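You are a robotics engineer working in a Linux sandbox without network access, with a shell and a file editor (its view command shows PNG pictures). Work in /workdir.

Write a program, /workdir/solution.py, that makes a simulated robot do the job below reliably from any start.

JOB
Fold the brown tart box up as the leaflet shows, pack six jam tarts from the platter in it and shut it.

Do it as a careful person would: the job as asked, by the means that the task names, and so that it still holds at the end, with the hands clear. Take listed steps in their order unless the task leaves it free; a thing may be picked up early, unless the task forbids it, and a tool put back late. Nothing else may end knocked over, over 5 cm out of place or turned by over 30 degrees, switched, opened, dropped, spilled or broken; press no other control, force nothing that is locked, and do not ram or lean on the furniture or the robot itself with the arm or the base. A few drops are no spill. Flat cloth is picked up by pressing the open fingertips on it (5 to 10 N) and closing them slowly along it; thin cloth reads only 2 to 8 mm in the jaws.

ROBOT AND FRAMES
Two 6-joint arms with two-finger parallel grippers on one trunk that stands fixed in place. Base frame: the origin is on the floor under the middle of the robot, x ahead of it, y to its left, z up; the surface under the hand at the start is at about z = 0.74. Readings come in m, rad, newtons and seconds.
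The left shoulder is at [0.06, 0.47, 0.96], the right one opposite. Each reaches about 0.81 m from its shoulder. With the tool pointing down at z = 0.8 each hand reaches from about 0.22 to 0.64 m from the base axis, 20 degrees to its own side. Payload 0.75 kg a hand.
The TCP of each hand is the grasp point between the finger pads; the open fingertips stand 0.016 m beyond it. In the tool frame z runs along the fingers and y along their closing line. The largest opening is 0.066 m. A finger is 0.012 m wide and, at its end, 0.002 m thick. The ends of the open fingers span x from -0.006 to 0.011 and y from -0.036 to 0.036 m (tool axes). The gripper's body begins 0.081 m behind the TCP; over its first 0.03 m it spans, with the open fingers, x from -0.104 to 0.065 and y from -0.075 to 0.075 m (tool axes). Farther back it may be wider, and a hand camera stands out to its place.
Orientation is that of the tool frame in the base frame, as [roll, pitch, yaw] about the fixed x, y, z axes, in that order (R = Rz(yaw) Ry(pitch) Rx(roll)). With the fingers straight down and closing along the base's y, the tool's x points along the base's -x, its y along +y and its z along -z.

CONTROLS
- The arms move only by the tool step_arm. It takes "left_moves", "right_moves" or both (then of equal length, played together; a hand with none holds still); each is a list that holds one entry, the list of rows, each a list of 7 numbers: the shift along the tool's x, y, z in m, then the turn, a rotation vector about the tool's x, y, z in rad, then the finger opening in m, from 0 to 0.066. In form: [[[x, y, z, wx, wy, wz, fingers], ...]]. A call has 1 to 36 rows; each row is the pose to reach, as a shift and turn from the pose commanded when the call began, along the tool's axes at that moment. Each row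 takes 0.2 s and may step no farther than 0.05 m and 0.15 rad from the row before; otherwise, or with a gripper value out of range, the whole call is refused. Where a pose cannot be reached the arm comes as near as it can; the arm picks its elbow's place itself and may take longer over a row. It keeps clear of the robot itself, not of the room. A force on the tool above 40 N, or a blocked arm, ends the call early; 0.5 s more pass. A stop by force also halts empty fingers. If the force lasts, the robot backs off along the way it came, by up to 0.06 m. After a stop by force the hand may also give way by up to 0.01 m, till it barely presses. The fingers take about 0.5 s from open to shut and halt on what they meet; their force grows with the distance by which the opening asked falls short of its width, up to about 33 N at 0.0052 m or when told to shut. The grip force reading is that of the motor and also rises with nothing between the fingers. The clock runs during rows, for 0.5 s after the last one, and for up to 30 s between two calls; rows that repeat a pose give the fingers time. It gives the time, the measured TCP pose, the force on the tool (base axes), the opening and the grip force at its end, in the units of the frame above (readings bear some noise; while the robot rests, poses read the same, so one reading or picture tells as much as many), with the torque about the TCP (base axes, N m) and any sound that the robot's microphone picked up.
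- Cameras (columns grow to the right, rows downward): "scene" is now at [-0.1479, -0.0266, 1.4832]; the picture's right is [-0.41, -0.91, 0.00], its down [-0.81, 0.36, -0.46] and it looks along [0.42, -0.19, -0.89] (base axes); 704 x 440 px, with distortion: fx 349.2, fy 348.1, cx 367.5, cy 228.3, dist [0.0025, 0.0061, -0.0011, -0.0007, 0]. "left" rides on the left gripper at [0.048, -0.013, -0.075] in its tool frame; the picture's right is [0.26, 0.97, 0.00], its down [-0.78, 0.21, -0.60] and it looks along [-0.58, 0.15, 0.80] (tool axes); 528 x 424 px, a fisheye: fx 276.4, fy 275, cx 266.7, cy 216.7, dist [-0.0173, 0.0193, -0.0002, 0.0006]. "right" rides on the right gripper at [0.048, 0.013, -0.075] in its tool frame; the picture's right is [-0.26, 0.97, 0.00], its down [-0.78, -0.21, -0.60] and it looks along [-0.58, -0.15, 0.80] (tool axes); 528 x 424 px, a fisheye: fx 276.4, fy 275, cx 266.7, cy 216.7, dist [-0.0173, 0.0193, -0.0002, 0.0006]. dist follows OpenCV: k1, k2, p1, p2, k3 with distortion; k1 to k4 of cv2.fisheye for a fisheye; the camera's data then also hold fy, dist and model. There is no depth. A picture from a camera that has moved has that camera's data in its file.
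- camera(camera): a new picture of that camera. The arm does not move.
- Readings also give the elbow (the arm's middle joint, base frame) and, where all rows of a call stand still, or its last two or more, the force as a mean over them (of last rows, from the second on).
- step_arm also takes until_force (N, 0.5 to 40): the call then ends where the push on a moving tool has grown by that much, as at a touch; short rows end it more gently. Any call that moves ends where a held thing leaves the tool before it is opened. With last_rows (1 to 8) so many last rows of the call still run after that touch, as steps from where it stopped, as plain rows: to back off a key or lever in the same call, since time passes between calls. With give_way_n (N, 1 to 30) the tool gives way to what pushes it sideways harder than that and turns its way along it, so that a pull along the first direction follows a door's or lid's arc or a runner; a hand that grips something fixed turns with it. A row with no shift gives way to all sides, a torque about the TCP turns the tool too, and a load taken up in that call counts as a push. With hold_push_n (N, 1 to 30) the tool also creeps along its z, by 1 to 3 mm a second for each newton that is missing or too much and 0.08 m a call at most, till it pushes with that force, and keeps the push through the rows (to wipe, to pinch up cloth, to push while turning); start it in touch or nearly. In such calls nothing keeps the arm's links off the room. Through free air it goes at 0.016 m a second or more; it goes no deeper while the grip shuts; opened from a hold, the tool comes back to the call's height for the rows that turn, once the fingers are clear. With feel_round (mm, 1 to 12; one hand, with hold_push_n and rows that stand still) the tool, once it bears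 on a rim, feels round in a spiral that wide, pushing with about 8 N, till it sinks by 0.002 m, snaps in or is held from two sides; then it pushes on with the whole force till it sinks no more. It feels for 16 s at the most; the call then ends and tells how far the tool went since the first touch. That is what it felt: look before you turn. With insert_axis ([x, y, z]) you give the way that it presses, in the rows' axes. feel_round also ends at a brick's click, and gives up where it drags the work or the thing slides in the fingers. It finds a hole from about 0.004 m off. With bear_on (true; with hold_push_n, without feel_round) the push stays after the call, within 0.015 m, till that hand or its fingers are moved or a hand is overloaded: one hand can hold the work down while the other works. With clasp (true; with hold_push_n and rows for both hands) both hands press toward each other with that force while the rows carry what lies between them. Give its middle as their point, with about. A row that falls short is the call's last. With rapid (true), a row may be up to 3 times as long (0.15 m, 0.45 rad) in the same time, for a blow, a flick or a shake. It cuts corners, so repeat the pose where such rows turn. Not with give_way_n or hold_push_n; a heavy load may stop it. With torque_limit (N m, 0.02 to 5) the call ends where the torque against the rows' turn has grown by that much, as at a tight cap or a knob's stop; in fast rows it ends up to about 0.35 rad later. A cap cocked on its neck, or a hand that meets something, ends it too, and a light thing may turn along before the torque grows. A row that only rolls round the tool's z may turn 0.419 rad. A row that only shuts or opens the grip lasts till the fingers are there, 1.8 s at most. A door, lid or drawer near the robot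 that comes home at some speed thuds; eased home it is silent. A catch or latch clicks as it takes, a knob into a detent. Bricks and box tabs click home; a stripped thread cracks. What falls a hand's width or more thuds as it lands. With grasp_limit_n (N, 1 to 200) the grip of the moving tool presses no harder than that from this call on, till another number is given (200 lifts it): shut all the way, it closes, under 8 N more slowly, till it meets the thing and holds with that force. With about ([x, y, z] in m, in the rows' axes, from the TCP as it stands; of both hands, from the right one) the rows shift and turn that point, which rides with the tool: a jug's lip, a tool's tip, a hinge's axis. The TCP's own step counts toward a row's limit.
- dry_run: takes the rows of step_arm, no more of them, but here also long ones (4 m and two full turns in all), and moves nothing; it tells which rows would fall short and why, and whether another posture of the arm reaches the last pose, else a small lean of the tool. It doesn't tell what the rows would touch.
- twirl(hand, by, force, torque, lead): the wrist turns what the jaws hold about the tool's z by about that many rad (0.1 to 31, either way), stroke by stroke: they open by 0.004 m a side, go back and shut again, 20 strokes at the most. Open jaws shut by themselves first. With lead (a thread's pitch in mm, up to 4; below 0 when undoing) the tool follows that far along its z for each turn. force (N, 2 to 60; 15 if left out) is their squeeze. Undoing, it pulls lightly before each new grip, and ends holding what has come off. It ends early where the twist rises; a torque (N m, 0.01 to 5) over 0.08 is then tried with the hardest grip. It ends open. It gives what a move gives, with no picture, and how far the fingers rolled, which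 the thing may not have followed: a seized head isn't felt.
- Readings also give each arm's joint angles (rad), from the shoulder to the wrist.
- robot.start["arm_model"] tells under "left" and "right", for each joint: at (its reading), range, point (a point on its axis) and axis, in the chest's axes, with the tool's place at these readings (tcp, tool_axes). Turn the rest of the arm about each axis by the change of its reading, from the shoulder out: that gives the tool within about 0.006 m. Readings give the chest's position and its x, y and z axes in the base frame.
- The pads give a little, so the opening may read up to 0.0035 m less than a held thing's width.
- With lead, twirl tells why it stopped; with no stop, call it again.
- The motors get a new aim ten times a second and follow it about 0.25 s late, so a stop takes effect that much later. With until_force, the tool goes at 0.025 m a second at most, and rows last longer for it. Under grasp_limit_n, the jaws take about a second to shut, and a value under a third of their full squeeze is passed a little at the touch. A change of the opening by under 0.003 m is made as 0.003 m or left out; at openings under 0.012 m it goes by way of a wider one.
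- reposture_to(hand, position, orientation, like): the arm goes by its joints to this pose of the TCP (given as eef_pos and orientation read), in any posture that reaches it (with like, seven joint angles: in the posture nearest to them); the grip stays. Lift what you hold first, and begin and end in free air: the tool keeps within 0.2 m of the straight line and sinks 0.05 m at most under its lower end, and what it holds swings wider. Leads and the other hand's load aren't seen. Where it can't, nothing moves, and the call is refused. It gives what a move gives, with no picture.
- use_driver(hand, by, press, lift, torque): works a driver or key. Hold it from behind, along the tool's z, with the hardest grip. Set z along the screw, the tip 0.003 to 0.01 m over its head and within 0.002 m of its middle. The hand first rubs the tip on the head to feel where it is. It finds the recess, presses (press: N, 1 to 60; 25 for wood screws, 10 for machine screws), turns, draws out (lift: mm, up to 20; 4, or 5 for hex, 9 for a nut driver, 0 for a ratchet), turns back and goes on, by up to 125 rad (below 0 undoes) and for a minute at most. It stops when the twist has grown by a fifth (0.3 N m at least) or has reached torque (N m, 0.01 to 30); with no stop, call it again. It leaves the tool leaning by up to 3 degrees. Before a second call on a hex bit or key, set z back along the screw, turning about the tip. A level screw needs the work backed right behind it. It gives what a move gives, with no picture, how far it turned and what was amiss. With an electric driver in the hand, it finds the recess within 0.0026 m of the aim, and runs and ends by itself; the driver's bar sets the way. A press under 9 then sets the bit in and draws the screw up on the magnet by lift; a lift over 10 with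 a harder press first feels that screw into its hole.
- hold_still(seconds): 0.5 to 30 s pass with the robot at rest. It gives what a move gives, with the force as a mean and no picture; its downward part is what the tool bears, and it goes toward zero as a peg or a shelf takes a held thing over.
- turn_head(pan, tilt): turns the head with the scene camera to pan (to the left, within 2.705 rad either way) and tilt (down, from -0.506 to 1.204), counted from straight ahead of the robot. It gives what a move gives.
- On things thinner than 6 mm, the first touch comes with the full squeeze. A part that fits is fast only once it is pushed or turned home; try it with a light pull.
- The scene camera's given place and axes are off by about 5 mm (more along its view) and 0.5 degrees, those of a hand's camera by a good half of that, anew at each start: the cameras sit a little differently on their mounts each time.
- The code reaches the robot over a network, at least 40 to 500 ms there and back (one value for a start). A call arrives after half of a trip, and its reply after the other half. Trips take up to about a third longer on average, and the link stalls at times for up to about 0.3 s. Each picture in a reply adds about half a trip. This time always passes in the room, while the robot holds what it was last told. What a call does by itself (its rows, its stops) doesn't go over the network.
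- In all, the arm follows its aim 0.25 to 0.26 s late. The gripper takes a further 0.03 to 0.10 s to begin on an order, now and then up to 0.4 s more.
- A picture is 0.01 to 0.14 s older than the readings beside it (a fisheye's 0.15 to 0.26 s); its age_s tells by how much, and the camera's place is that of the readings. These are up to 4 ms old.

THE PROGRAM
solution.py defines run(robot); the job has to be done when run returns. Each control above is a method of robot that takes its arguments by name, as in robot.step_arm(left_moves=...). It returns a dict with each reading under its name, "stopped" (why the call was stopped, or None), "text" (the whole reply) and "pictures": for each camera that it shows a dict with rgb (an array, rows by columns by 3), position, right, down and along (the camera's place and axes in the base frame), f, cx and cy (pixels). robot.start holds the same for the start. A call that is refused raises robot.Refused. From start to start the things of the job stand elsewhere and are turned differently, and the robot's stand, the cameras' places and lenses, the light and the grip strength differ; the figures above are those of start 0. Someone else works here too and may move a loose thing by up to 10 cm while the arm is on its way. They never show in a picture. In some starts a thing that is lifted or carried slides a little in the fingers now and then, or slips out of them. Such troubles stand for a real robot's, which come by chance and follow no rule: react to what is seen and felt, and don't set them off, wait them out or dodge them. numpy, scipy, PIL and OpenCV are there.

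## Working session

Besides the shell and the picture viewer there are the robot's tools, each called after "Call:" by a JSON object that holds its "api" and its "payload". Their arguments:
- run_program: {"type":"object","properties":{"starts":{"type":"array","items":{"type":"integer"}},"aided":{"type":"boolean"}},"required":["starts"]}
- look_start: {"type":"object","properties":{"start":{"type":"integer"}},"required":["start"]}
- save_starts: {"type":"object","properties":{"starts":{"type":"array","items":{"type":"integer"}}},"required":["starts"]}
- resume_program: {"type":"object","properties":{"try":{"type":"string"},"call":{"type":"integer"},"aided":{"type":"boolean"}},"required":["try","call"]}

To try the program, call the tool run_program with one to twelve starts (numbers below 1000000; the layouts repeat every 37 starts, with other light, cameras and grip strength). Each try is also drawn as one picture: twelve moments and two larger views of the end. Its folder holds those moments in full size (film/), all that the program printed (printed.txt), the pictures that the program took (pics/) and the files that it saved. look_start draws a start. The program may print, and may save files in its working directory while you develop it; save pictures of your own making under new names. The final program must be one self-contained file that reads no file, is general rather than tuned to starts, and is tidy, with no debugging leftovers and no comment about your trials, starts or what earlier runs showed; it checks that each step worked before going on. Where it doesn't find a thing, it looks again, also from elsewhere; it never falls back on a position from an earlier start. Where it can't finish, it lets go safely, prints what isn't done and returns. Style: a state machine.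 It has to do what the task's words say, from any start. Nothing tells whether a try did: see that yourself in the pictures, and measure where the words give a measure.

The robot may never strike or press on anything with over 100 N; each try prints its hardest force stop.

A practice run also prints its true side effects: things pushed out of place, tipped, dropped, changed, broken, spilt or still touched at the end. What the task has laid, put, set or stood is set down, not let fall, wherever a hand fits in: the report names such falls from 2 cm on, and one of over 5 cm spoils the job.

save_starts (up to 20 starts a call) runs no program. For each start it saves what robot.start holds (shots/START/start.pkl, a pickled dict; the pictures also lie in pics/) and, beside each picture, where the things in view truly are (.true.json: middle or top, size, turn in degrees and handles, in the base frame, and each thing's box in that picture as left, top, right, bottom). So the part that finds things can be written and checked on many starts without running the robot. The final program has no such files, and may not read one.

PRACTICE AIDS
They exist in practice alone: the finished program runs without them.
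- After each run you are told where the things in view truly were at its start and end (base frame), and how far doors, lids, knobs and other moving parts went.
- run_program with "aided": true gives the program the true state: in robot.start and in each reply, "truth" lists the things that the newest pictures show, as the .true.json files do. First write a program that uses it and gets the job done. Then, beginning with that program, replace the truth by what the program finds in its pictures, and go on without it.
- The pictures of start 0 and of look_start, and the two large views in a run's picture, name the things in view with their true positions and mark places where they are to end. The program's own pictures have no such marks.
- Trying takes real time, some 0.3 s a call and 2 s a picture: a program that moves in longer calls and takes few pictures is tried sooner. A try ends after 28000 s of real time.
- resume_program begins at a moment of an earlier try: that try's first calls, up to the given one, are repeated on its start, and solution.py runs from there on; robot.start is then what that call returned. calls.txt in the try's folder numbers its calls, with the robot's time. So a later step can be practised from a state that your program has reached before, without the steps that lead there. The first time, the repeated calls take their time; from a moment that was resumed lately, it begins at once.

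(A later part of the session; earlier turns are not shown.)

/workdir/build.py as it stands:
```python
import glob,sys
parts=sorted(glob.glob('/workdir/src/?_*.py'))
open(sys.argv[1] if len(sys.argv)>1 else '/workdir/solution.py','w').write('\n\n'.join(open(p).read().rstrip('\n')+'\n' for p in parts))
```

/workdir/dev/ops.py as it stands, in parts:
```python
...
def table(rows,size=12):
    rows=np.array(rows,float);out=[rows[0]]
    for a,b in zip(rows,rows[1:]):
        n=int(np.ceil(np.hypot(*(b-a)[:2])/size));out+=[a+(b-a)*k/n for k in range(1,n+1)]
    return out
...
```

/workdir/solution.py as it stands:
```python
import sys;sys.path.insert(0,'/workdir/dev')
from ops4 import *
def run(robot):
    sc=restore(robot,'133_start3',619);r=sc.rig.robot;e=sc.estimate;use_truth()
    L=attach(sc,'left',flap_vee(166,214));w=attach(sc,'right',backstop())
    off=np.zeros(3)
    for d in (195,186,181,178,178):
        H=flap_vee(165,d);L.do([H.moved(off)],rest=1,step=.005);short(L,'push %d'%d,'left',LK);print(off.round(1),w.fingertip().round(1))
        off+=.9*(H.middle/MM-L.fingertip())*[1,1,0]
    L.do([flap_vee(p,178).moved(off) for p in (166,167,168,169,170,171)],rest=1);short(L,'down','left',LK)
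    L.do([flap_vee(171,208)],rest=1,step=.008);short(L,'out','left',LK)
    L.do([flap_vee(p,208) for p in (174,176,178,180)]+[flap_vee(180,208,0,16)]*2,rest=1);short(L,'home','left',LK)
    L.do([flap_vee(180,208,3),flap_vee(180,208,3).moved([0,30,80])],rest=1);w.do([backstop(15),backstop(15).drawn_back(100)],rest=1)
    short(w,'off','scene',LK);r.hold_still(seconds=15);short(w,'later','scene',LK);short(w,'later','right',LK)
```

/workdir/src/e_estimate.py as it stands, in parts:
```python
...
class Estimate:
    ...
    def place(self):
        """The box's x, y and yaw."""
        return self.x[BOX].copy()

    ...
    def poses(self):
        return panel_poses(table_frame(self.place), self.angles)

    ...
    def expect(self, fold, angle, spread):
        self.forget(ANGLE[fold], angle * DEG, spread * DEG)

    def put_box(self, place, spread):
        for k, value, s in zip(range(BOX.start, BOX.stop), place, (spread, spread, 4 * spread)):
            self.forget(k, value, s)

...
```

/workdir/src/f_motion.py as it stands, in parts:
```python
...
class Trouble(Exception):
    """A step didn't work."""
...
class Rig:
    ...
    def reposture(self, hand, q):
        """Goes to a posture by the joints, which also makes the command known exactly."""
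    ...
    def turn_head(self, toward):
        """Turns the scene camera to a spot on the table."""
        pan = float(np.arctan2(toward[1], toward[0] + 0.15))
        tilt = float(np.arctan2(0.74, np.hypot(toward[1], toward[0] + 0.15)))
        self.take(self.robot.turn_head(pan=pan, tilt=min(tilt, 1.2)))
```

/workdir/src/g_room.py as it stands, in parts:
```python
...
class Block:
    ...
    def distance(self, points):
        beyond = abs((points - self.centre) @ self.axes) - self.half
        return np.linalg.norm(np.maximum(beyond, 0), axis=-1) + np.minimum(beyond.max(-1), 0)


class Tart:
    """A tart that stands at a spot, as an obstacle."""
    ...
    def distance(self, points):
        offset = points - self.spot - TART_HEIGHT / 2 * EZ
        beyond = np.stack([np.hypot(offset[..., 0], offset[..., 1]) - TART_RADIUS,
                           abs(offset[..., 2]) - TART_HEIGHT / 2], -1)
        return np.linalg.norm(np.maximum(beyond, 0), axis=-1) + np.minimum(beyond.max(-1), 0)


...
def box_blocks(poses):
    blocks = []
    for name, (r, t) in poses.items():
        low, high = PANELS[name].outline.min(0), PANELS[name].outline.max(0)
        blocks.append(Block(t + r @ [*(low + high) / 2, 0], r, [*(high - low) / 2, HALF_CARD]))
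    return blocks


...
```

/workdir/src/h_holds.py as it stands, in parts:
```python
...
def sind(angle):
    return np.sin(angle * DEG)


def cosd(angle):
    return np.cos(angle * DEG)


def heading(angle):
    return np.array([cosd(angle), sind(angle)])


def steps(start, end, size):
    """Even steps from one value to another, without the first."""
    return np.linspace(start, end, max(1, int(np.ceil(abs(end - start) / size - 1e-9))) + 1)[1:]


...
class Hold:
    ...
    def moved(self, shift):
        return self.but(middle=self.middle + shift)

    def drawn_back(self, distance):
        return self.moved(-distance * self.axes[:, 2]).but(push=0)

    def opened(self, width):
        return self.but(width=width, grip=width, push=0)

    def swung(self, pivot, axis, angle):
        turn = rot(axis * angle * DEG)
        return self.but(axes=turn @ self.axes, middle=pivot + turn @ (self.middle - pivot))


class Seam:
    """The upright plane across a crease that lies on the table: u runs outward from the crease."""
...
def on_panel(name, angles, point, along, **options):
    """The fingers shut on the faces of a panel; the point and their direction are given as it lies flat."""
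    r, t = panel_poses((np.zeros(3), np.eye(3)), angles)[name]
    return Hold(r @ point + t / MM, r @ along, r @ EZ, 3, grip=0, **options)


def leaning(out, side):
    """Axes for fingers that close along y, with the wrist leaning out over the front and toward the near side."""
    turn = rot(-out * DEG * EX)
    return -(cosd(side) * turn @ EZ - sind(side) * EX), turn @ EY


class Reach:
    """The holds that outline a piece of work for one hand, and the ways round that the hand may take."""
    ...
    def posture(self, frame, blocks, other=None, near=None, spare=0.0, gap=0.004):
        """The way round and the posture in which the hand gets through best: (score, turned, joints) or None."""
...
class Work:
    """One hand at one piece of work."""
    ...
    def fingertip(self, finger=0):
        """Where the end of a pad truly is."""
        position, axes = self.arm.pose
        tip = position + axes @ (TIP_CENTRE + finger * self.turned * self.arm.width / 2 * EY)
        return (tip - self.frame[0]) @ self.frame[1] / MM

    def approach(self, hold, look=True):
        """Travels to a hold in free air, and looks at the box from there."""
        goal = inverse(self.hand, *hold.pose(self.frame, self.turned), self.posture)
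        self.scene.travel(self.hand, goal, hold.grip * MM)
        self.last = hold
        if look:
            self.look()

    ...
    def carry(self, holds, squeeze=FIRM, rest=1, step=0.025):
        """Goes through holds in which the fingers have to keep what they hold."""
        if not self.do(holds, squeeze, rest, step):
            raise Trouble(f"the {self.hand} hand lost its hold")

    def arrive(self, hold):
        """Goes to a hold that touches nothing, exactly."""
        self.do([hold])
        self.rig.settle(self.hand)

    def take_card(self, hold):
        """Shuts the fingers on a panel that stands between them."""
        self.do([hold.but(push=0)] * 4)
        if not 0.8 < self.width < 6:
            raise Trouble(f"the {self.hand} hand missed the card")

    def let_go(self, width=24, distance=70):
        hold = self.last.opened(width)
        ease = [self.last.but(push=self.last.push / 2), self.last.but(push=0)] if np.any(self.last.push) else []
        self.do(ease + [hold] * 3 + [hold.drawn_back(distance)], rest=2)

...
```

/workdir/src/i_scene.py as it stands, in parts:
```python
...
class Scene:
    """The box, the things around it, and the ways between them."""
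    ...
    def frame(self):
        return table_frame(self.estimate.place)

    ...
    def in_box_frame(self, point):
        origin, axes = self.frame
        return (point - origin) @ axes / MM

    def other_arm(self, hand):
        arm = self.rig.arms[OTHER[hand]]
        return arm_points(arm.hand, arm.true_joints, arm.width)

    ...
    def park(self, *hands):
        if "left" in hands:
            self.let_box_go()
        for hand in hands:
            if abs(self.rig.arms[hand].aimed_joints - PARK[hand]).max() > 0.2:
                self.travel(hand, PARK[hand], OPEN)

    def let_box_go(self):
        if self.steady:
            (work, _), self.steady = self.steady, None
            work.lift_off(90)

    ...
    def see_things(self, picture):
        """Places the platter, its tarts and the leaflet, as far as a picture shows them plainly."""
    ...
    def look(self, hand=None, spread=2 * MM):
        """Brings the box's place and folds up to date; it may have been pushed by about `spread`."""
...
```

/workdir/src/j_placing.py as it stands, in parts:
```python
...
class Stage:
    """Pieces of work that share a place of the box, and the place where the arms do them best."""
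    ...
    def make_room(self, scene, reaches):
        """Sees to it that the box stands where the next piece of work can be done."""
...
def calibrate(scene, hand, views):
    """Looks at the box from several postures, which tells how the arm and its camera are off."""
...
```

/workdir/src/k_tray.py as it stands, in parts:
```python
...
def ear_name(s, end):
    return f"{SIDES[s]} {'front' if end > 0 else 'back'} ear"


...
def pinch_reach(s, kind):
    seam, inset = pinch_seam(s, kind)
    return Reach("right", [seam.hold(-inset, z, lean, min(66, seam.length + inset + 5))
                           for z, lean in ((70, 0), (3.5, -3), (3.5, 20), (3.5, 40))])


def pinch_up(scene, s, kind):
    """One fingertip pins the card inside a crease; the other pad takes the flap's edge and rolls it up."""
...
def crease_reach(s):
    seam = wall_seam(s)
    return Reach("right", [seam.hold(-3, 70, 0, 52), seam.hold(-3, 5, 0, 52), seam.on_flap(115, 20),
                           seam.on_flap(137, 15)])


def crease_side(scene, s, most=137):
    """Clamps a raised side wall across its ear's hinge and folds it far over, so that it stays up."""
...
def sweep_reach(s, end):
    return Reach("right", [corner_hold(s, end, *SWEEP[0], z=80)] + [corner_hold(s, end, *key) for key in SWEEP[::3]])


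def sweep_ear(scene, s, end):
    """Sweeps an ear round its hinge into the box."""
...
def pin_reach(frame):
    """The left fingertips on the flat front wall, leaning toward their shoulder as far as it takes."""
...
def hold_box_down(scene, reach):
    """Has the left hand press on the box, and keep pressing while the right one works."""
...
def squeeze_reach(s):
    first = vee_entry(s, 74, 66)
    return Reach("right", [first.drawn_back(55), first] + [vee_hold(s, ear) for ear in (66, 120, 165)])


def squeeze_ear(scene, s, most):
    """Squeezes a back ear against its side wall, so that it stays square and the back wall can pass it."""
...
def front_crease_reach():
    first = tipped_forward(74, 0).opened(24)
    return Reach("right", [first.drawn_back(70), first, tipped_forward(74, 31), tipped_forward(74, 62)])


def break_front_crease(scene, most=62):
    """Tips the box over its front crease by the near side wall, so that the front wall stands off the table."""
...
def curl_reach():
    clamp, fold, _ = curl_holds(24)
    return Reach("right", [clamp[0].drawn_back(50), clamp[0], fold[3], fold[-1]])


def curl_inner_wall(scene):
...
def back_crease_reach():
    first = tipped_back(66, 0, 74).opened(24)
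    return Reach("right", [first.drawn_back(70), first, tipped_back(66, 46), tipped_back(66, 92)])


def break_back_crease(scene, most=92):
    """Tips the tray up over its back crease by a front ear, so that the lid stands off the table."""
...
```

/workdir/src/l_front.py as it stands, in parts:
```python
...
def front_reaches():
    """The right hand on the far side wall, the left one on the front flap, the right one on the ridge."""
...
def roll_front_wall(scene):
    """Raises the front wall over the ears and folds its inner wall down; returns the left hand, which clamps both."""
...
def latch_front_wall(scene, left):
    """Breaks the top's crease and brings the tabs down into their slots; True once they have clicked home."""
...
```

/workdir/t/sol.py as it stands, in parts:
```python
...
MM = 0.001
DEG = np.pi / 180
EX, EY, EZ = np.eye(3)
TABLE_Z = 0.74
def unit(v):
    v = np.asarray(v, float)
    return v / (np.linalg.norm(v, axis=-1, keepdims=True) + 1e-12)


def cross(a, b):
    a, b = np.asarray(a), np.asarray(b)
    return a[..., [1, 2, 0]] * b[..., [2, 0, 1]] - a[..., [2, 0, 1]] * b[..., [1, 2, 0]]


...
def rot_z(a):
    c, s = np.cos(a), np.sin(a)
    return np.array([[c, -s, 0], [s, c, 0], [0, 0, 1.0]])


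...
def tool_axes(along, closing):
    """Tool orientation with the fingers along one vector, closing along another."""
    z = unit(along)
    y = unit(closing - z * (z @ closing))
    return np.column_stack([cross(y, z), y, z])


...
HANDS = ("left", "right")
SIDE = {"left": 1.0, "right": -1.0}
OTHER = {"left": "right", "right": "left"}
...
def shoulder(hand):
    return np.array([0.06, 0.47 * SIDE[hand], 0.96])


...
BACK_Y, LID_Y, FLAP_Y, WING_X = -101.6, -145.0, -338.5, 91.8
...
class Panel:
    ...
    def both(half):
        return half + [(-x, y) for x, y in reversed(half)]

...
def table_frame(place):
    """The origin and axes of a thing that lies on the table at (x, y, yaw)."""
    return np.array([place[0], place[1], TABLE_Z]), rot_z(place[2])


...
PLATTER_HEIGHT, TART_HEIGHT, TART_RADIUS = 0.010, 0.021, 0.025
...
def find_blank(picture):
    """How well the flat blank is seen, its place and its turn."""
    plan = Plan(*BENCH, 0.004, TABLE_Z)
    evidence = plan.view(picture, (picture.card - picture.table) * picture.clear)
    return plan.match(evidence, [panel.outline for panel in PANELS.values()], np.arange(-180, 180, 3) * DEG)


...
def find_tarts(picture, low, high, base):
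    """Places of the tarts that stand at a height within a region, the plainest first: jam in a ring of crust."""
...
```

```bash
cd /workdir; cat > src/m_lid.py <<'EOF'
# ---------------------------------------------------------------- the lid's wings and flap

RAISED = {"back": 25, "lid": -2}        # about how the lid stands once its crease is broken


def brace_reach():
    """The left fingertips, wide apart, on the front wall's top."""
    hold = Hold((-20, 100.5 - 5.15 * cosd(26), 46 + 5.15 * sind(26)), (0, -sind(26), -cosd(26)), EX, 64, push=32)
    return Reach("left", [hold.drawn_back(70), hold], ways=(-1,))


def held_fold(panel, point, along, angles, stages):
    """Holds that grip a panel as it stands and carry it through stages of the folds."""
    holds = [on_panel(panel, angles, point, along)]
    for stage in stages:
        total = sum(abs(stage[fold] - angles.get(fold, 0)) for fold in stage)
        for t in [*steps(0, 1, 6 / max(total, 6)), 1]:
            part = {fold: (1 - t) * angles.get(fold, 0) + t * stage[fold] for fold in stage}
            holds.append(on_panel(panel, {**angles, **part}, point, along))
        angles = {**angles, **stage}
    return holds


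def wing_twist(s):
    """Folding a wing in the air, from its end, far enough for it to be hemmed."""
    wing = SIDES[s] + " wing"
    return lambda angles: held_fold(wing, (s * (WING_X + 26), -310, 0), (-sind(10), cosd(10), 0), angles,
                                    [{"back": 45, wing: 10}, {wing: 114}, {wing: 57, "back": angles["back"]}])


def flap_fold(angles):
    """Folding the flap only so far that it will still press on the front wall and keep the lid shut."""
    return held_fold("flap", (20, -355, 0), EY, angles,
                     [{"flap": 40}, {"back": 10, "flap": 75}, {"flap": 102}, {"flap": 56, "back": 14}])


def lid_lift(angles):
    """Raising the lid by its far wing, so that it stands off the table."""
    return held_fold("far wing", (WING_X + 20, -255, 0), (-cosd(50), sind(50), 0), angles, [{"back": 88}, {"back": 24}])


def held_reach(holds):
    first = holds[0].opened(28)
    return Reach("right", [first.drawn_back(50), first] + holds[4::5])


def fold_by_grip(scene, holds_for, results):
    """Grips a panel of the lid, carries it through its holds and lets go; `results` are the folds to expect."""
    work = Work(scene, held_reach(holds_for(scene.angles)))
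    work.approach(holds_for(scene.angles)[0].opened(28).drawn_back(50))
    holds = holds_for(scene.angles)
    work.arrive(holds[0].opened(28))
    work.take_card(holds[0])
    for fold, (angle, spread) in results.items():
        scene.estimate.expect(fold, angle, spread)
    work.carry(holds[1:])
    work.let_go(28, 55)
    scene.look("right", 3 * MM)


def hem_hold(s, angle, push=PIN, z=3.5, extra=0):
    """One fingertip pins the lid, the other presses the wing over."""
    skew = -20 * (s > 0)
    tip, edge = (radius * heading(angle) + 1.5 * heading(angle - 90) + (40, -1.5) for radius in (25, 35.5))
    lean = min(np.arctan2(tip[1], tip[0]) / DEG, np.interp(angle, (70, 120), (4, 36)))
    width = (edge if angle < 90 + lean else tip) @ heading(lean)
    hold = Seam(s * WING_X, -255, s * EX).hold(-40, z + 5 * abs(sind(skew)), lean, min(66, width + extra), push=push)
    return hold.swung(hold.middle, hold.axes[:, 1], skew)


def hem_reach(s):
    return Reach("right", [hem_hold(s, 57, 0, 110, 9), hem_hold(s, 57, extra=9), hem_hold(s, 120), hem_hold(s, 174)])


def hem_wing(scene, s, most):
    """Presses a wing nearly flat onto the lid, so that it stays square and finds its way into the tray."""
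    wing = SIDES[s] + " wing"
    work = Work(scene, hem_reach(s))
    work.approach(hem_hold(s, scene.angles[wing], 0, 110, 9))
    angle = min(scene.angles[wing], 85)
    work.do([hem_hold(s, angle, 0, 8, 9)], step=0.012)
    scene.estimate.expect("back", 1, 4)
    scene.estimate.expect("lid", 0, 2)
    work.do([hem_hold(s, angle, 0, 4, 9)] + [hem_hold(s, angle, extra=9)] * 2
            + [hem_hold(s, a) for a in steps(angle, most, 4)], rest=2)
    scene.estimate.expect(wing, 90, 9)
    work.do([hem_hold(s, a) for a in steps(most, 85, 7)]
            + [hem_hold(s, 85, push, z, 9) for push, z in ((PIN / 2, 3.5), (0, 6), (0, 100))], rest=2)
    scene.look("right", 3 * MM)


def lid_reaches(frame):
    return ([brace_reach(), held_reach(flap_fold(RAISED)), held_reach(lid_lift({"far wing": 92}))]
            + [reach for s in SIDES for reach in (held_reach(wing_twist(s)(RAISED)), hem_reach(s))])


# ---------------------------------------------------------------- shutting the lid
# `swing` is the lid's whole turn from flat: 90 when upright and 180 when shut.

def lid_frame(swing):
    """The lid's hinge, the way along the lid and its outer face's normal; the back wall rises first."""
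    back = min(swing, 90)
    return (np.array([0, BACK_Y - 43.4 * cosd(back), 1.5 + 43.4 * sind(back)]),
            np.array([0, -cosd(swing), sind(swing)]), np.array([0, -sind(swing), -cosd(swing)]))


def behind_lid(swing, gap=0):
    """The right fingertips pushing the lid from behind."""
    (hinge, along, normal), dip = lid_frame(swing), np.interp(swing, (20, 180), (38, 85))
    radius, x = np.interp(swing, (110, 150), (168, 130)), np.interp(swing, (90, 150), (0, 40))
    fingers = unit([-np.tan(10 * DEG), cosd(dip), -sind(dip)])
    gap += (1.5 + (193.5 - radius) * np.tan(np.clip(dip + 22 - swing, 0, 50) * DEG)
            + 5 * abs(tool_axes(fingers, EX)[:, 0] @ normal))
    return Hold(hinge + radius * along + x * EX + gap * normal, fingers, EX, 24)


def over_flap(swing, radius, gap=0, push=0, width=40):
    """One left fingertip on the lid, the other in front of the flap at a radius from the lid's hinge."""
    (hinge, along, normal), (fingers, closing) = lid_frame(swing), leaning(20, 12)
    tip = hinge + (radius - width * closing @ along) * along + (2.5 + gap) * normal - 35 * EX
    return Hold(tip, fingers, closing, width, -1, push=push)


def backstop(gap):
    return Hold((-30, BACK_Y - 6.2 - gap, 32), (0, sind(25), -cosd(25)), EX, 60)


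def shut_reaches():
    """The right hand behind the lid, the left one over the flap, the right one behind the back wall."""
    return [Reach("right", [behind_lid(12).drawn_back(50)] + [behind_lid(a) for a in (12, 50, 90, 120, 158)]),
            Reach("left", [over_flap(158, 224, 8).moved((0, 15, 25)), over_flap(165, 222), over_flap(172, 178),
                           over_flap(180, 214)]),
            Reach("right", [backstop(15).drawn_back(60), backstop(0)])]


def swing_lid_over(scene):
    """The right hand swings the lid over, the left one takes it, the right one backs the box; returns both."""
    reaches, estimate = shut_reaches(), scene.estimate
    right = Work(scene, reaches[0])
    right.approach(behind_lid(12).drawn_back(50))
    right.arrive(behind_lid(12))
    for fold in ("back", "lid"):
        estimate.expect(fold, 40, 25)
    right.do([behind_lid(a) for a in steps(12, 158, 5)])
    estimate.expect("back", 90, 1.5)
    estimate.expect("lid", 68, 5)
    scene.let_box_go()
    left = Work(scene, reaches[1])
    left.approach(reaches[1].holds[0])
    if scene.angles["back"] + scene.angles["lid"] < 148:
        raise Trouble("the lid didn't come over")
    left.arrive(over_flap(158, 224, 8))
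    left.do([over_flap(a, 222) for a in (158, 162, 165)])
    right.do([behind_lid(158, 15), behind_lid(158).moved((0, -40, 50))])
    estimate.expect("lid", 76, 3)
    right = Work(scene, reaches[2])
    right.approach(reaches[2].holds[0], look=False)
    right.arrive(backstop(8))
    right.do([backstop(0)])
    return left, right


def tuck_flap(left):
    """Bends the flap in and lowers it behind the front wall; True once it is in."""
    offset = np.zeros(3)
    for radius in (188, 185, 182, 179):
        for r in (radius + 12, radius + 3, radius, radius)[2 * (radius < 188):]:
            hold = over_flap(165, r)
            left.do([hold.moved(offset)], step=0.005)
            offset += 0.9 * (hold.middle - left.fingertip()) * (1, 1, 0)
        left.do([over_flap(a, radius).moved(offset) for a in steps(165, 172.5, 1.1)])
        if left.fingertip()[2] < left.last.middle[2] + 6:
            return True
        left.do([over_flap(165, radius).moved(offset)], step=0.01)
    return False


def press_lid_home(left, swing=172.5):
    left.do([over_flap(swing, 214)], step=0.008)
    left.do([over_flap(a, 214) for a in steps(swing, 180, 2)] + [over_flap(180, 214, push=20)] * 2, rest=2)
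    left.do([over_flap(180, 214, 3), over_flap(180, 214, 3).moved((0, 30, 80))], rest=2)
EOF
cat > src/n_tarts.py <<'EOF'
# ---------------------------------------------------------------- the tarts
# Spots are where a tart's foot stands, in the base frame.

BOX_SPOTS = [(x, y) for y in (-55, -1, 53) for x in (37, -37)]
GENTLE = 4          # the squeeze for a tart
CARRY_HEIGHT = 54


def box_spot(scene, x, y):
    origin, axes = scene.frame
    return origin + axes @ (x, y, 3) * MM


def packed(scene, spot):
    """Whether a tart stands in the box, clear of where the wings and the flap come down."""
    x, y, _ = scene.in_box_frame(spot)
    return abs(x) < 60 and -69 < y < 63


def find_all_tarts(scene):
    """With the hands out of the way, looks for tarts on the platter, in the box and on the bench."""
    scene.park(*HANDS)
    scene.look()
    found = []
    for gaze in GAZES:
        if gaze is not GAZES[0]:
            scene.rig.turn_head(gaze)
        picture = scene.rig.picture("scene")
        scene.see_things(picture)
        for spot in find_tarts(picture, (0.15, -0.7), (0.8, 0.6), TABLE_Z + PLATTER_HEIGHT):
            in_box = abs(scene.in_box_frame(spot)[:2]).max() < 90
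            height = 3 * MM if in_box else PLATTER_HEIGHT * (scene.platter.distance(spot) < 0.002)
            spot = picture.eye + (spot + TART_HEIGHT * EZ - picture.eye) * (
                (TABLE_Z + height + TART_HEIGHT - picture.eye[2]) / (spot[2] + TART_HEIGHT - picture.eye[2]))
            if scene.leaflet is None or scene.leaflet.distance(spot) > 0.01:
                if all(np.linalg.norm((spot - other)[:2]) > 0.035 for other in found):
                    found.append(spot - TART_HEIGHT * EZ)
        if len(found) >= 6:
            break
    if gaze is not GAZES[0]:
        scene.rig.turn_head(GAZES[0])
    scene.tarts = found[:6]


def tart_hold(spot, bearing, lean, width, grip=None, lift=0):
    """The fingers about a tart, leaning toward a bearing."""
    out = rot_z(bearing) @ EX
    along = -(cosd(lean) * EZ + sind(lean) * out)
    return Hold((spot - BASE[0]) / MM + (12.5 + lift) * EZ + 7.5 * along, along, cross(EZ, out), width, grip=grip)


class Move:
    """How one hand carries a tart from one spot to another."""

    def __init__(self, hand, start, end, bearings, lean):
        self.hand, self.start, self.end, self.bearings, self.lean = hand, start, end, bearings, lean

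    def at_start(self, width, grip=None, lift=0):
        return tart_hold(self.start, self.bearings[0], self.lean, width, grip, lift)

    def at_end(self, width, grip=None, lift=0):
        return tart_hold(self.end, self.bearings[1], self.lean, width, grip, lift)

    def aloft(self):
        return [at(50, 0, CARRY_HEIGHT - (spot[2] - TABLE_Z) / MM)
                for at, spot in ((self.at_start, self.start), (self.at_end, self.end))]

    def reach(self):
        return Reach(self.hand, [self.at_start(66, lift=70), self.at_start(66), *self.aloft(), self.at_end(58, lift=1),
                                 self.at_end(58, lift=70)])

    def blocks(self, scene):
        others = [Tart(spot) for spot in scene.tarts if np.linalg.norm(spot - self.start) > 0.03]
        return [SHOULDER_PLATE] + [scene.leaflet] * bool(scene.leaflet) + box_blocks(scene.estimate.poses())[1:] + others


def plan_move(scene, hand, start, end, steepest):
    """The most upright way for a hand to carry a tart between two spots; None if there is none."""
    square = scene.estimate.place[2] + SIDE[hand] * np.pi / 2
    toward = [np.arctan2(*(shoulder(hand) - spot)[1::-1]) for spot in (start, end)]
    for lean in [lean for lean in (0, 10, 17, 24, 31, 37) if lean <= steepest]:
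        options = []
        for bearings in itertools.product(*((square, (square + way) / 2, way) for way in toward)):
            move = Move(hand, start, end, bearings, lean)
            best = move.reach().posture(BASE, move.blocks(scene), spare=0.003, gap=0.001)
            options += [(best[0], move)] if best else []
        if options:
            return max(options, key=lambda option: option[0])[1]
    return None


def next_move(scene):
    """Fills the spots that the left hand can't reach first, handing tarts on by way of spots that both reach."""
    def vacant(spot, room=0.047):
        return all(np.linalg.norm((spot - tart)[:2]) > room for tart in scene.tarts)

    def from_left(spot):
        return np.linalg.norm(spot - shoulder("left"))

    free = sorted(filter(vacant, (box_spot(scene, *spot) for spot in BOX_SPOTS)), key=from_left, reverse=True)
    if not free:
        raise Trouble("there is no room for another tart in the box")
    loose = sorted((spot for spot in scene.tarts if not packed(scene, spot)), key=from_left, reverse=True)
    waiting = [spot for spot in scene.tarts if packed(scene, spot) and from_left(spot) < from_left(free[0]) - 0.02]
    on_platter = [scene.platter.centre + scene.platter.axes @ (x, y, PLATTER_HEIGHT)
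                  for x in (-0.05, 0, 0.05) for y in np.linspace(-0.1, 0.1, 5)]
    relays = free[:0:-1][:2] + sorted((spot for spot in on_platter if vacant(spot, 0.07)),
                                      key=lambda spot: np.linalg.norm(spot - shoulder("right")))[:2]
    for steepest in (24, 31, 37):
        for hand, starts in (("left", loose), ("right", loose + waiting)):
            for start in starts:
                move = plan_move(scene, hand, start, free[0], steepest)
                if move:
                    return move
        for relay in relays:
            if plan_move(scene, "right", relay, free[0], steepest):
                for start in loose:
                    move = plan_move(scene, "left", start, relay, steepest)
                    if move:
                        return move
    raise Trouble("no hand can bring a tart to its place")


def spot_tart(scene, hand, spot):
    """Where the hand's camera shows the tart that should stand at a spot."""
    found = find_tarts(scene.rig.picture(hand), spot[:2] - 0.07, spot[:2] + 0.07, spot[2])
    found = [tart for tart in found if np.linalg.norm(tart - spot) < 0.028]
    if not found:
        raise Trouble("a tart isn't where it should be")
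    return found[0]


def move_tart(scene, move):
    hand, other = move.hand, scene.rig.arms[OTHER[move.hand]]
    if not move.reach().posture(BASE, [SHOULDER_PLATE], scene.other_arm(hand), gap=0.04):
        scene.park(other.hand)
    work = Work(scene, move.reach(), BASE, move.blocks(scene))
    work.approach(move.at_start(66, lift=70), look=False)
    scene.tarts = [spot for spot in scene.tarts if spot is not move.start]
    move.start = spot_tart(scene, hand, move.start)
    work.arrive(move.at_start(66, lift=28))
    work.do([move.at_start(66)])
    work.do([move.at_start(50, 0)] * 6, GENTLE)
    if not 36 < work.width < 52:
        raise Trouble("a tart slipped from the fingers")
    work.carry(move.aloft() + [move.at_end(50, 0, 25)], GENTLE, step=0.03)
    miss = (work.fingertip() - work.last.middle) * (1, 1, 0)
    work.carry([move.at_end(50, 0, lift).moved(-miss) for lift in (20, 8, 0.5)], GENTLE)
    if work.width < 30:
        raise Trouble("a tart slipped from the fingers")
    work.do([move.at_end(58, lift=0.5).moved(-miss)] * 3 + [move.at_end(58, lift=70)], rest=2)
    scene.tarts.append(spot_tart(scene, hand, move.end))


def pack_reaches(frame):
    corner = Hold((-37, 53, 8), (0, -sind(24), -cosd(24)), EX, 58)
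    return [Reach("left", [corner.moved(70 * EZ), corner]), brace_reach()] + shut_reaches()
EOF
cat > src/o_machine.py <<'EOF'
# ---------------------------------------------------------------- the job, as a state machine
# Each state looks at how far the job has got, does one piece of work and names the state that comes next.

TRAY = Stage((0.44, -0.215, -5), tray_reaches)
CREASES = Stage((0.43, -0.28, 0), lambda frame: [front_crease_reach(), curl_reach()])
FRONT = Stage((0.405, -0.19, -3), lambda frame: front_reaches() + [back_crease_reach()])
LID = Stage((0.405, -0.19, -3), lid_reaches)
PACK = Stage((0.385, -0.14, -3), pack_reaches)


def survey(scene):
    """Finds the flat blank, the platter and the leaflet."""
    for hand in HANDS:
        scene.rig.reposture(hand, PARK[hand])
    blank = (0, None, None)
    for gaze in GAZES:
        scene.rig.turn_head(gaze)
        picture = scene.rig.picture("scene")
        scene.see_things(picture)
        blank = max(blank, find_blank(picture), key=lambda found: found[0])
        if blank[0] > 0.55 and scene.platter:
            scene.rig.turn_head(GAZES[0])
            scene.estimate.put_box((*blank[1], blank[2]), 12 * MM)
            scene.look()
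            return learn_right_arm
    raise Trouble("the blank or the platter can't be found")


def learn_right_arm(scene):
    """A first look with the right hand's camera, from wherever it reaches."""
    way = scene.in_box_frame(shoulder("right")) * (1, 1, 0)
    views = [((0, -60, 0) + unit(way) * max(np.linalg.norm(way) - 440, back) + height * EZ, (0, -60, 0), turn)
             for back, height, turn in ((20, 290, 0), (90, 220, 40), (130, 250, -30))]
    if not calibrate(scene, "right", views):
        raise Trouble("the right hand's camera doesn't show the blank")
    return learn_both_arms


def learn_both_arms(scene):
    TRAY.make_room(scene, tray_reaches)
    for hand in HANDS:
        scene.park(OTHER[hand])
        if calibrate(scene, hand, VIEWS[hand]) < 2:
            raise Trouble(f"the {hand} hand's camera doesn't show the blank")
        if hand == "left":
            scene.park(hand)
            scene.see_things(scene.rig.picture("scene"))
    return raise_sides


def raise_sides(scene):
    for s in SIDES:
        side, ear = scene.angles[SIDES[s] + " side"], scene.angles[ear_name(s, -1)]
        if side < 29:
            kind = "wall" if side >= 9 else "lever" if ear >= 11 else "ear"
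            TRAY.make_room(scene, lambda frame: [pinch_reach(s, kind)])
            pinch_up(scene, s, kind)
            return raise_sides
        if side < 66:
            TRAY.make_room(scene, lambda frame: [crease_reach(s)])
            crease_side(scene, s)
            return raise_sides
    return fold_ears


def fold_ears(scene):
    for s, end in ((-1, -1), (-1, 1), (1, 1), (1, -1)):
        if scene.angles[ear_name(s, end)] < 54:
            TRAY.make_room(scene, lambda frame: [sweep_reach(s, end)])
            sweep_ear(scene, s, end)
            return fold_ears
    return square_back_ears


def square_back_ears(scene):
    for s in SIDES:
        ear = scene.angles[ear_name(s, -1)]
        if ear < 84:
            TRAY.make_room(scene, lambda frame: [squeeze_reach(s), pin_reach(frame)])
            hold_box_down(scene, pin_reach(scene.frame))
            squeeze_ear(scene, s, 165 if ear < 76 else 170)
            return square_back_ears
    scene.park("left")
    return break_creases


def break_creases(scene):
    angles = scene.angles
    if angles["inner"] < 40 and angles["front"] < 13:
        CREASES.make_room(scene, lambda frame: [front_crease_reach()])
        break_front_crease(scene)
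    elif angles["inner"] < 40:
        CREASES.make_room(scene, lambda frame: [curl_reach()])
        curl_inner_wall(scene)
    elif angles["back"] < 15:
        FRONT.make_room(scene, lambda frame: [back_crease_reach()])
        break_back_crease(scene)
    else:
        return close_front
    return break_creases


def close_front(scene):
    FRONT.make_room(scene, lambda frame: front_reaches())
    if not latch_front_wall(scene, roll_front_wall(scene)):
        raise Trouble("the front wall's tabs didn't click home")
    for fold in ("front", "top", "inner", "far side", "near side", "far front ear", "near front ear"):
        scene.estimate.expect(fold, 89.5, 0.7)
    scene.look("right", 4 * MM)
    return fold_lid


def fold_lid(scene):
    angles = scene.angles
    raised = angles["back"] + angles["lid"] > 12
    flat = [s for s in SIDES if angles[SIDES[s] + " wing"] < 42]
    slanted = [s for s in SIDES if angles[SIDES[s] + " wing"] < 86]
    if not slanted and angles["flap"] > 40 and raised:
        return pack_tarts
    LID.make_room(scene, lid_reaches)
    hold_box_down(scene, brace_reach())
    loose_flap = {"flap": (-12, 8)} if angles["flap"] < 20 else {}
    if flat and raised:
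        fold_by_grip(scene, wing_twist(flat[0]), {SIDES[flat[0]] + " wing": (56, 12), "back": (angles["back"], 4),
                                                  "lid": (-3, 3), **loose_flap})
    elif angles["flap"] <= 40 and raised:
        fold_by_grip(scene, flap_fold, {"flap": (51, 10), "back": (16, 6), "lid": (-2, 3)})
    elif slanted and not flat and angles["flap"] > 40:
        s = slanted[0]
        hem_wing(scene, s, (168 if s > 0 else 175) + 4 * (angles[SIDES[s] + " wing"] > 75))
    else:
        fold_by_grip(scene, lid_lift, {"back": (21, 7), "lid": (-2, 3), "far wing": (angles["far wing"], 3)})
    return fold_lid


def count_tarts(scene):
    find_all_tarts(scene)
    if len(scene.tarts) < 6:
        raise Trouble("not all six tarts can be found")
    return shut_lid if all(packed(scene, spot) for spot in scene.tarts) else place_tart


def pack_tarts(scene):
    scene.let_box_go()
    PACK.make_room(scene, lambda frame: shut_reaches())
    return count_tarts


def place_tart(scene):
    if all(packed(scene, spot) for spot in scene.tarts):
        return count_tarts
    move_tart(scene, next_move(scene))
    return place_tart


def shut_lid(scene):
    hold_box_down(scene, brace_reach())
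    left, right = swing_lid_over(scene)
    if not tuck_flap(left):
        raise Trouble("the flap doesn't go in")
    press_lid_home(left)
    right.do([backstop(15), backstop(15).drawn_back(100)], rest=2)
    for fold, angle, spread in (("back", 89, 2), ("lid", 88, 5), ("flap", 90, 3)):
        scene.estimate.expect(fold, angle, spread)
    return check_lid


def check_lid(scene):
    scene.look("left", 6 * MM)
    scene.park(*HANDS)
    scene.look()
    return None if scene.angles["back"] + scene.angles["lid"] > 170 else shut_lid


# For each state: what isn't done if it fails, how often it may run, and the state to go on with after trouble.
STATES_OF_JOB = {
    survey: ("the things are not found", 2, survey),
    learn_right_arm: ("the box is not folded", 3, learn_right_arm),
    learn_both_arms: ("the box is not folded", 4, learn_both_arms),
    raise_sides: ("the side walls are not up", 26, raise_sides),
    fold_ears: ("the ears are not folded in", 14, fold_ears),
    square_back_ears: ("the back ears are not square", 10, square_back_ears),
    break_creases: ("the front wall is not up", 14, break_creases),
    close_front: ("the front wall is not latched", 3, close_front),
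    fold_lid: ("the lid's wings and flap are not folded", 18, fold_lid),
    pack_tarts: ("the tarts are not packed", 3, pack_tarts),
    count_tarts: ("the tarts are not all packed", 12, count_tarts),
    place_tart: ("the tarts are not all packed", 34, count_tarts),
    shut_lid: ("the lid is not shut", 4, shut_lid),
    check_lid: ("the lid may not be shut", 5, check_lid),
}


class Job:
    def __init__(self, robot):
        self.scene, self.state = Scene(robot), survey
        self.runs = dict.fromkeys(STATES_OF_JOB, 0)

    def step(self):
        """Runs the present state; after trouble the hands let go and the box is looked at afresh."""
        undone, most, fallback = STATES_OF_JOB[self.state]
        self.runs[self.state] += 1
        if self.runs[self.state] > most:
            print(f"Giving up: {undone}, and nothing after that is done.")
            self.state = None
            return self.attempt(self.scene.withdraw, lambda: self.scene.park(*HANDS))
        try:
            self.state = self.state(self.scene)
        except (Trouble, self.scene.rig.robot.Refused) as trouble:
            print(f"Trying again, as {trouble}.")
            self.state = fallback
            self.attempt(self.scene.withdraw)
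            if fallback is not survey:
                self.attempt(lambda: self.scene.look(spread=10 * MM))

    def attempt(self, *actions):
        for action in actions:
            try:
                action()
            except (Trouble, self.scene.rig.robot.Refused) as trouble:
                print(f"Going on, though {trouble}.")


def run(robot):
    job = Job(robot)
    while job.state:
        job.step()
EOF
cat > t/feas.py <<'EOF'
from common import *
def show(name,reaches,yaws=(-20,-5,10),xs=np.arange(.33,.50,.025),ys=np.arange(-.33,-.04,.025),spare=.008):
    print(name,'cols y',ys[-1].round(3),'..',ys[0],'yaws',yaws)
    for x in xs[::-1]:
        row=''
        for yaw in yaws:
            for y in ys[::-1]:
                f=table_frame((x,y,yaw*DEG));R=reaches(f)
                k=next((k for k,r in enumerate(R) if not r.posture(f,[SHOULDER_PLATE],spare=spare)),None)
                row+='.' if k is None else '0123456789abcdefgh'[k]
            row+='  '
        print('  %.3f'%x,row)
for n in sys.argv[1:]: show(n,globals()[n].reaches)
EOF
cd t; (python feas.py TRAY CREASES > /tmp/f1.txt 2>&1 &) ; sleep 3; python feas.py FRONT LID PACK; sleep 5; cat /tmp/f1.txt
```

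```text
FRONT cols y -0.055 .. -0.33 yaws (-20, -5, 10)
  0.480 111121111111  000001111111  000000000000  
  0.455 111122111111  001122111111  000000001111  
  0.430 111122111111  111111111111  000001111111  
  0.405 11112..11111  111111111111  001111111111  
  0.380 11111..11111  111111111111  011111111111  
  0.355 111111111111  111111111111  111111111111  
  0.330 111111111111  111111111111  111111111111  
LID cols y -0.055 .. -0.33 yaws (-20, -5, 10)
  0.480 200000000000  222200000000  222110000000  
  0.455 222000000000  2222.0000000  222223000000  
  0.430 225500000000  222...000000  222233300000  
  0.405 255550000000  22....000000  222333300000  
  0.380 555550000000  255555500000  223333330000  
  0.355 111111000000  555555550000  2....3330000  
  0.330 111111100000  555555550000  ........3000  
PACK cols y -0.055 .. -0.33 yaws (-20, -5, 10)
  0.480 200000000000  222000000000  222200000000  
  0.455 2.0000000000  22..00000000  222.00000000  
  0.430 ...000000000  2...00000000  22...0000000  
  0.405 ....00000000  .....0000000  2....0000000  
  0.380 222220000000  ......000000  ......000000  
  0.355 222220000000  ......000000  ......000000  
  0.330 222222000000  .......00000  333333300000  
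TRAY cols y -0.055 .. -0.33 yaws (-20, -5, 10)
  0.480 555555000000  111555500000  111111110000  
  0.455 55555bb00000  155555b.0000  111151111000  
  0.430 555bb...0000  5555b....000  115555111100  
  0.405 333333330000  555b.....000  1555.1111100  
  0.380 333333333000  333333333100  555aa1111110  
  0.355 333333333300  333333333100  333333111110  
  0.330 333333333300  333333333110  333333111100  
CREASES cols y -0.055 .. -0.33 yaws (-20, -5, 10)
  0.480 000000000000  00000000011.  00000011....  
  0.455 000000000000  0000000011..  00000111...0  
  0.430 00000000000.  000000001...  000000000000  
  0.405 0000000000..  00000000....  000000000000  
  0.380 0000000000..  000000000000  000000000000  
  0.355 000000000000  000000000000  000000000000  
  0.330 000000000000  000000000000  000000000000  
```

```bash
cd /workdir; ls; wc -l src/*.py; cat build.py
```

```text
build.py
dev
pics
runs
shots
solution.py
src
start0
t
   125 src/a_geometry.py
   130 src/b_box.py
   110 src/c_pictures.py
    86 src/d_things.py
   319 src/e_estimate.py
   221 src/f_motion.py
   116 src/g_room.py
   216 src/h_holds.py
   133 src/i_scene.py
   125 src/j_placing.py
   281 src/k_tray.py
   170 src/l_front.py
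   181 src/m_lid.py
   157 src/n_tarts.py
   227 src/o_machine.py
  2597 total
import glob,sys
parts=sorted(glob.glob('/workdir/src/?_*.py'))
open(sys.argv[1] if len(sys.argv)>1 else '/workdir/solution.py','w').write('\n\n'.join(open(p).read().rstrip('\n')+'\n' for p in parts))
```

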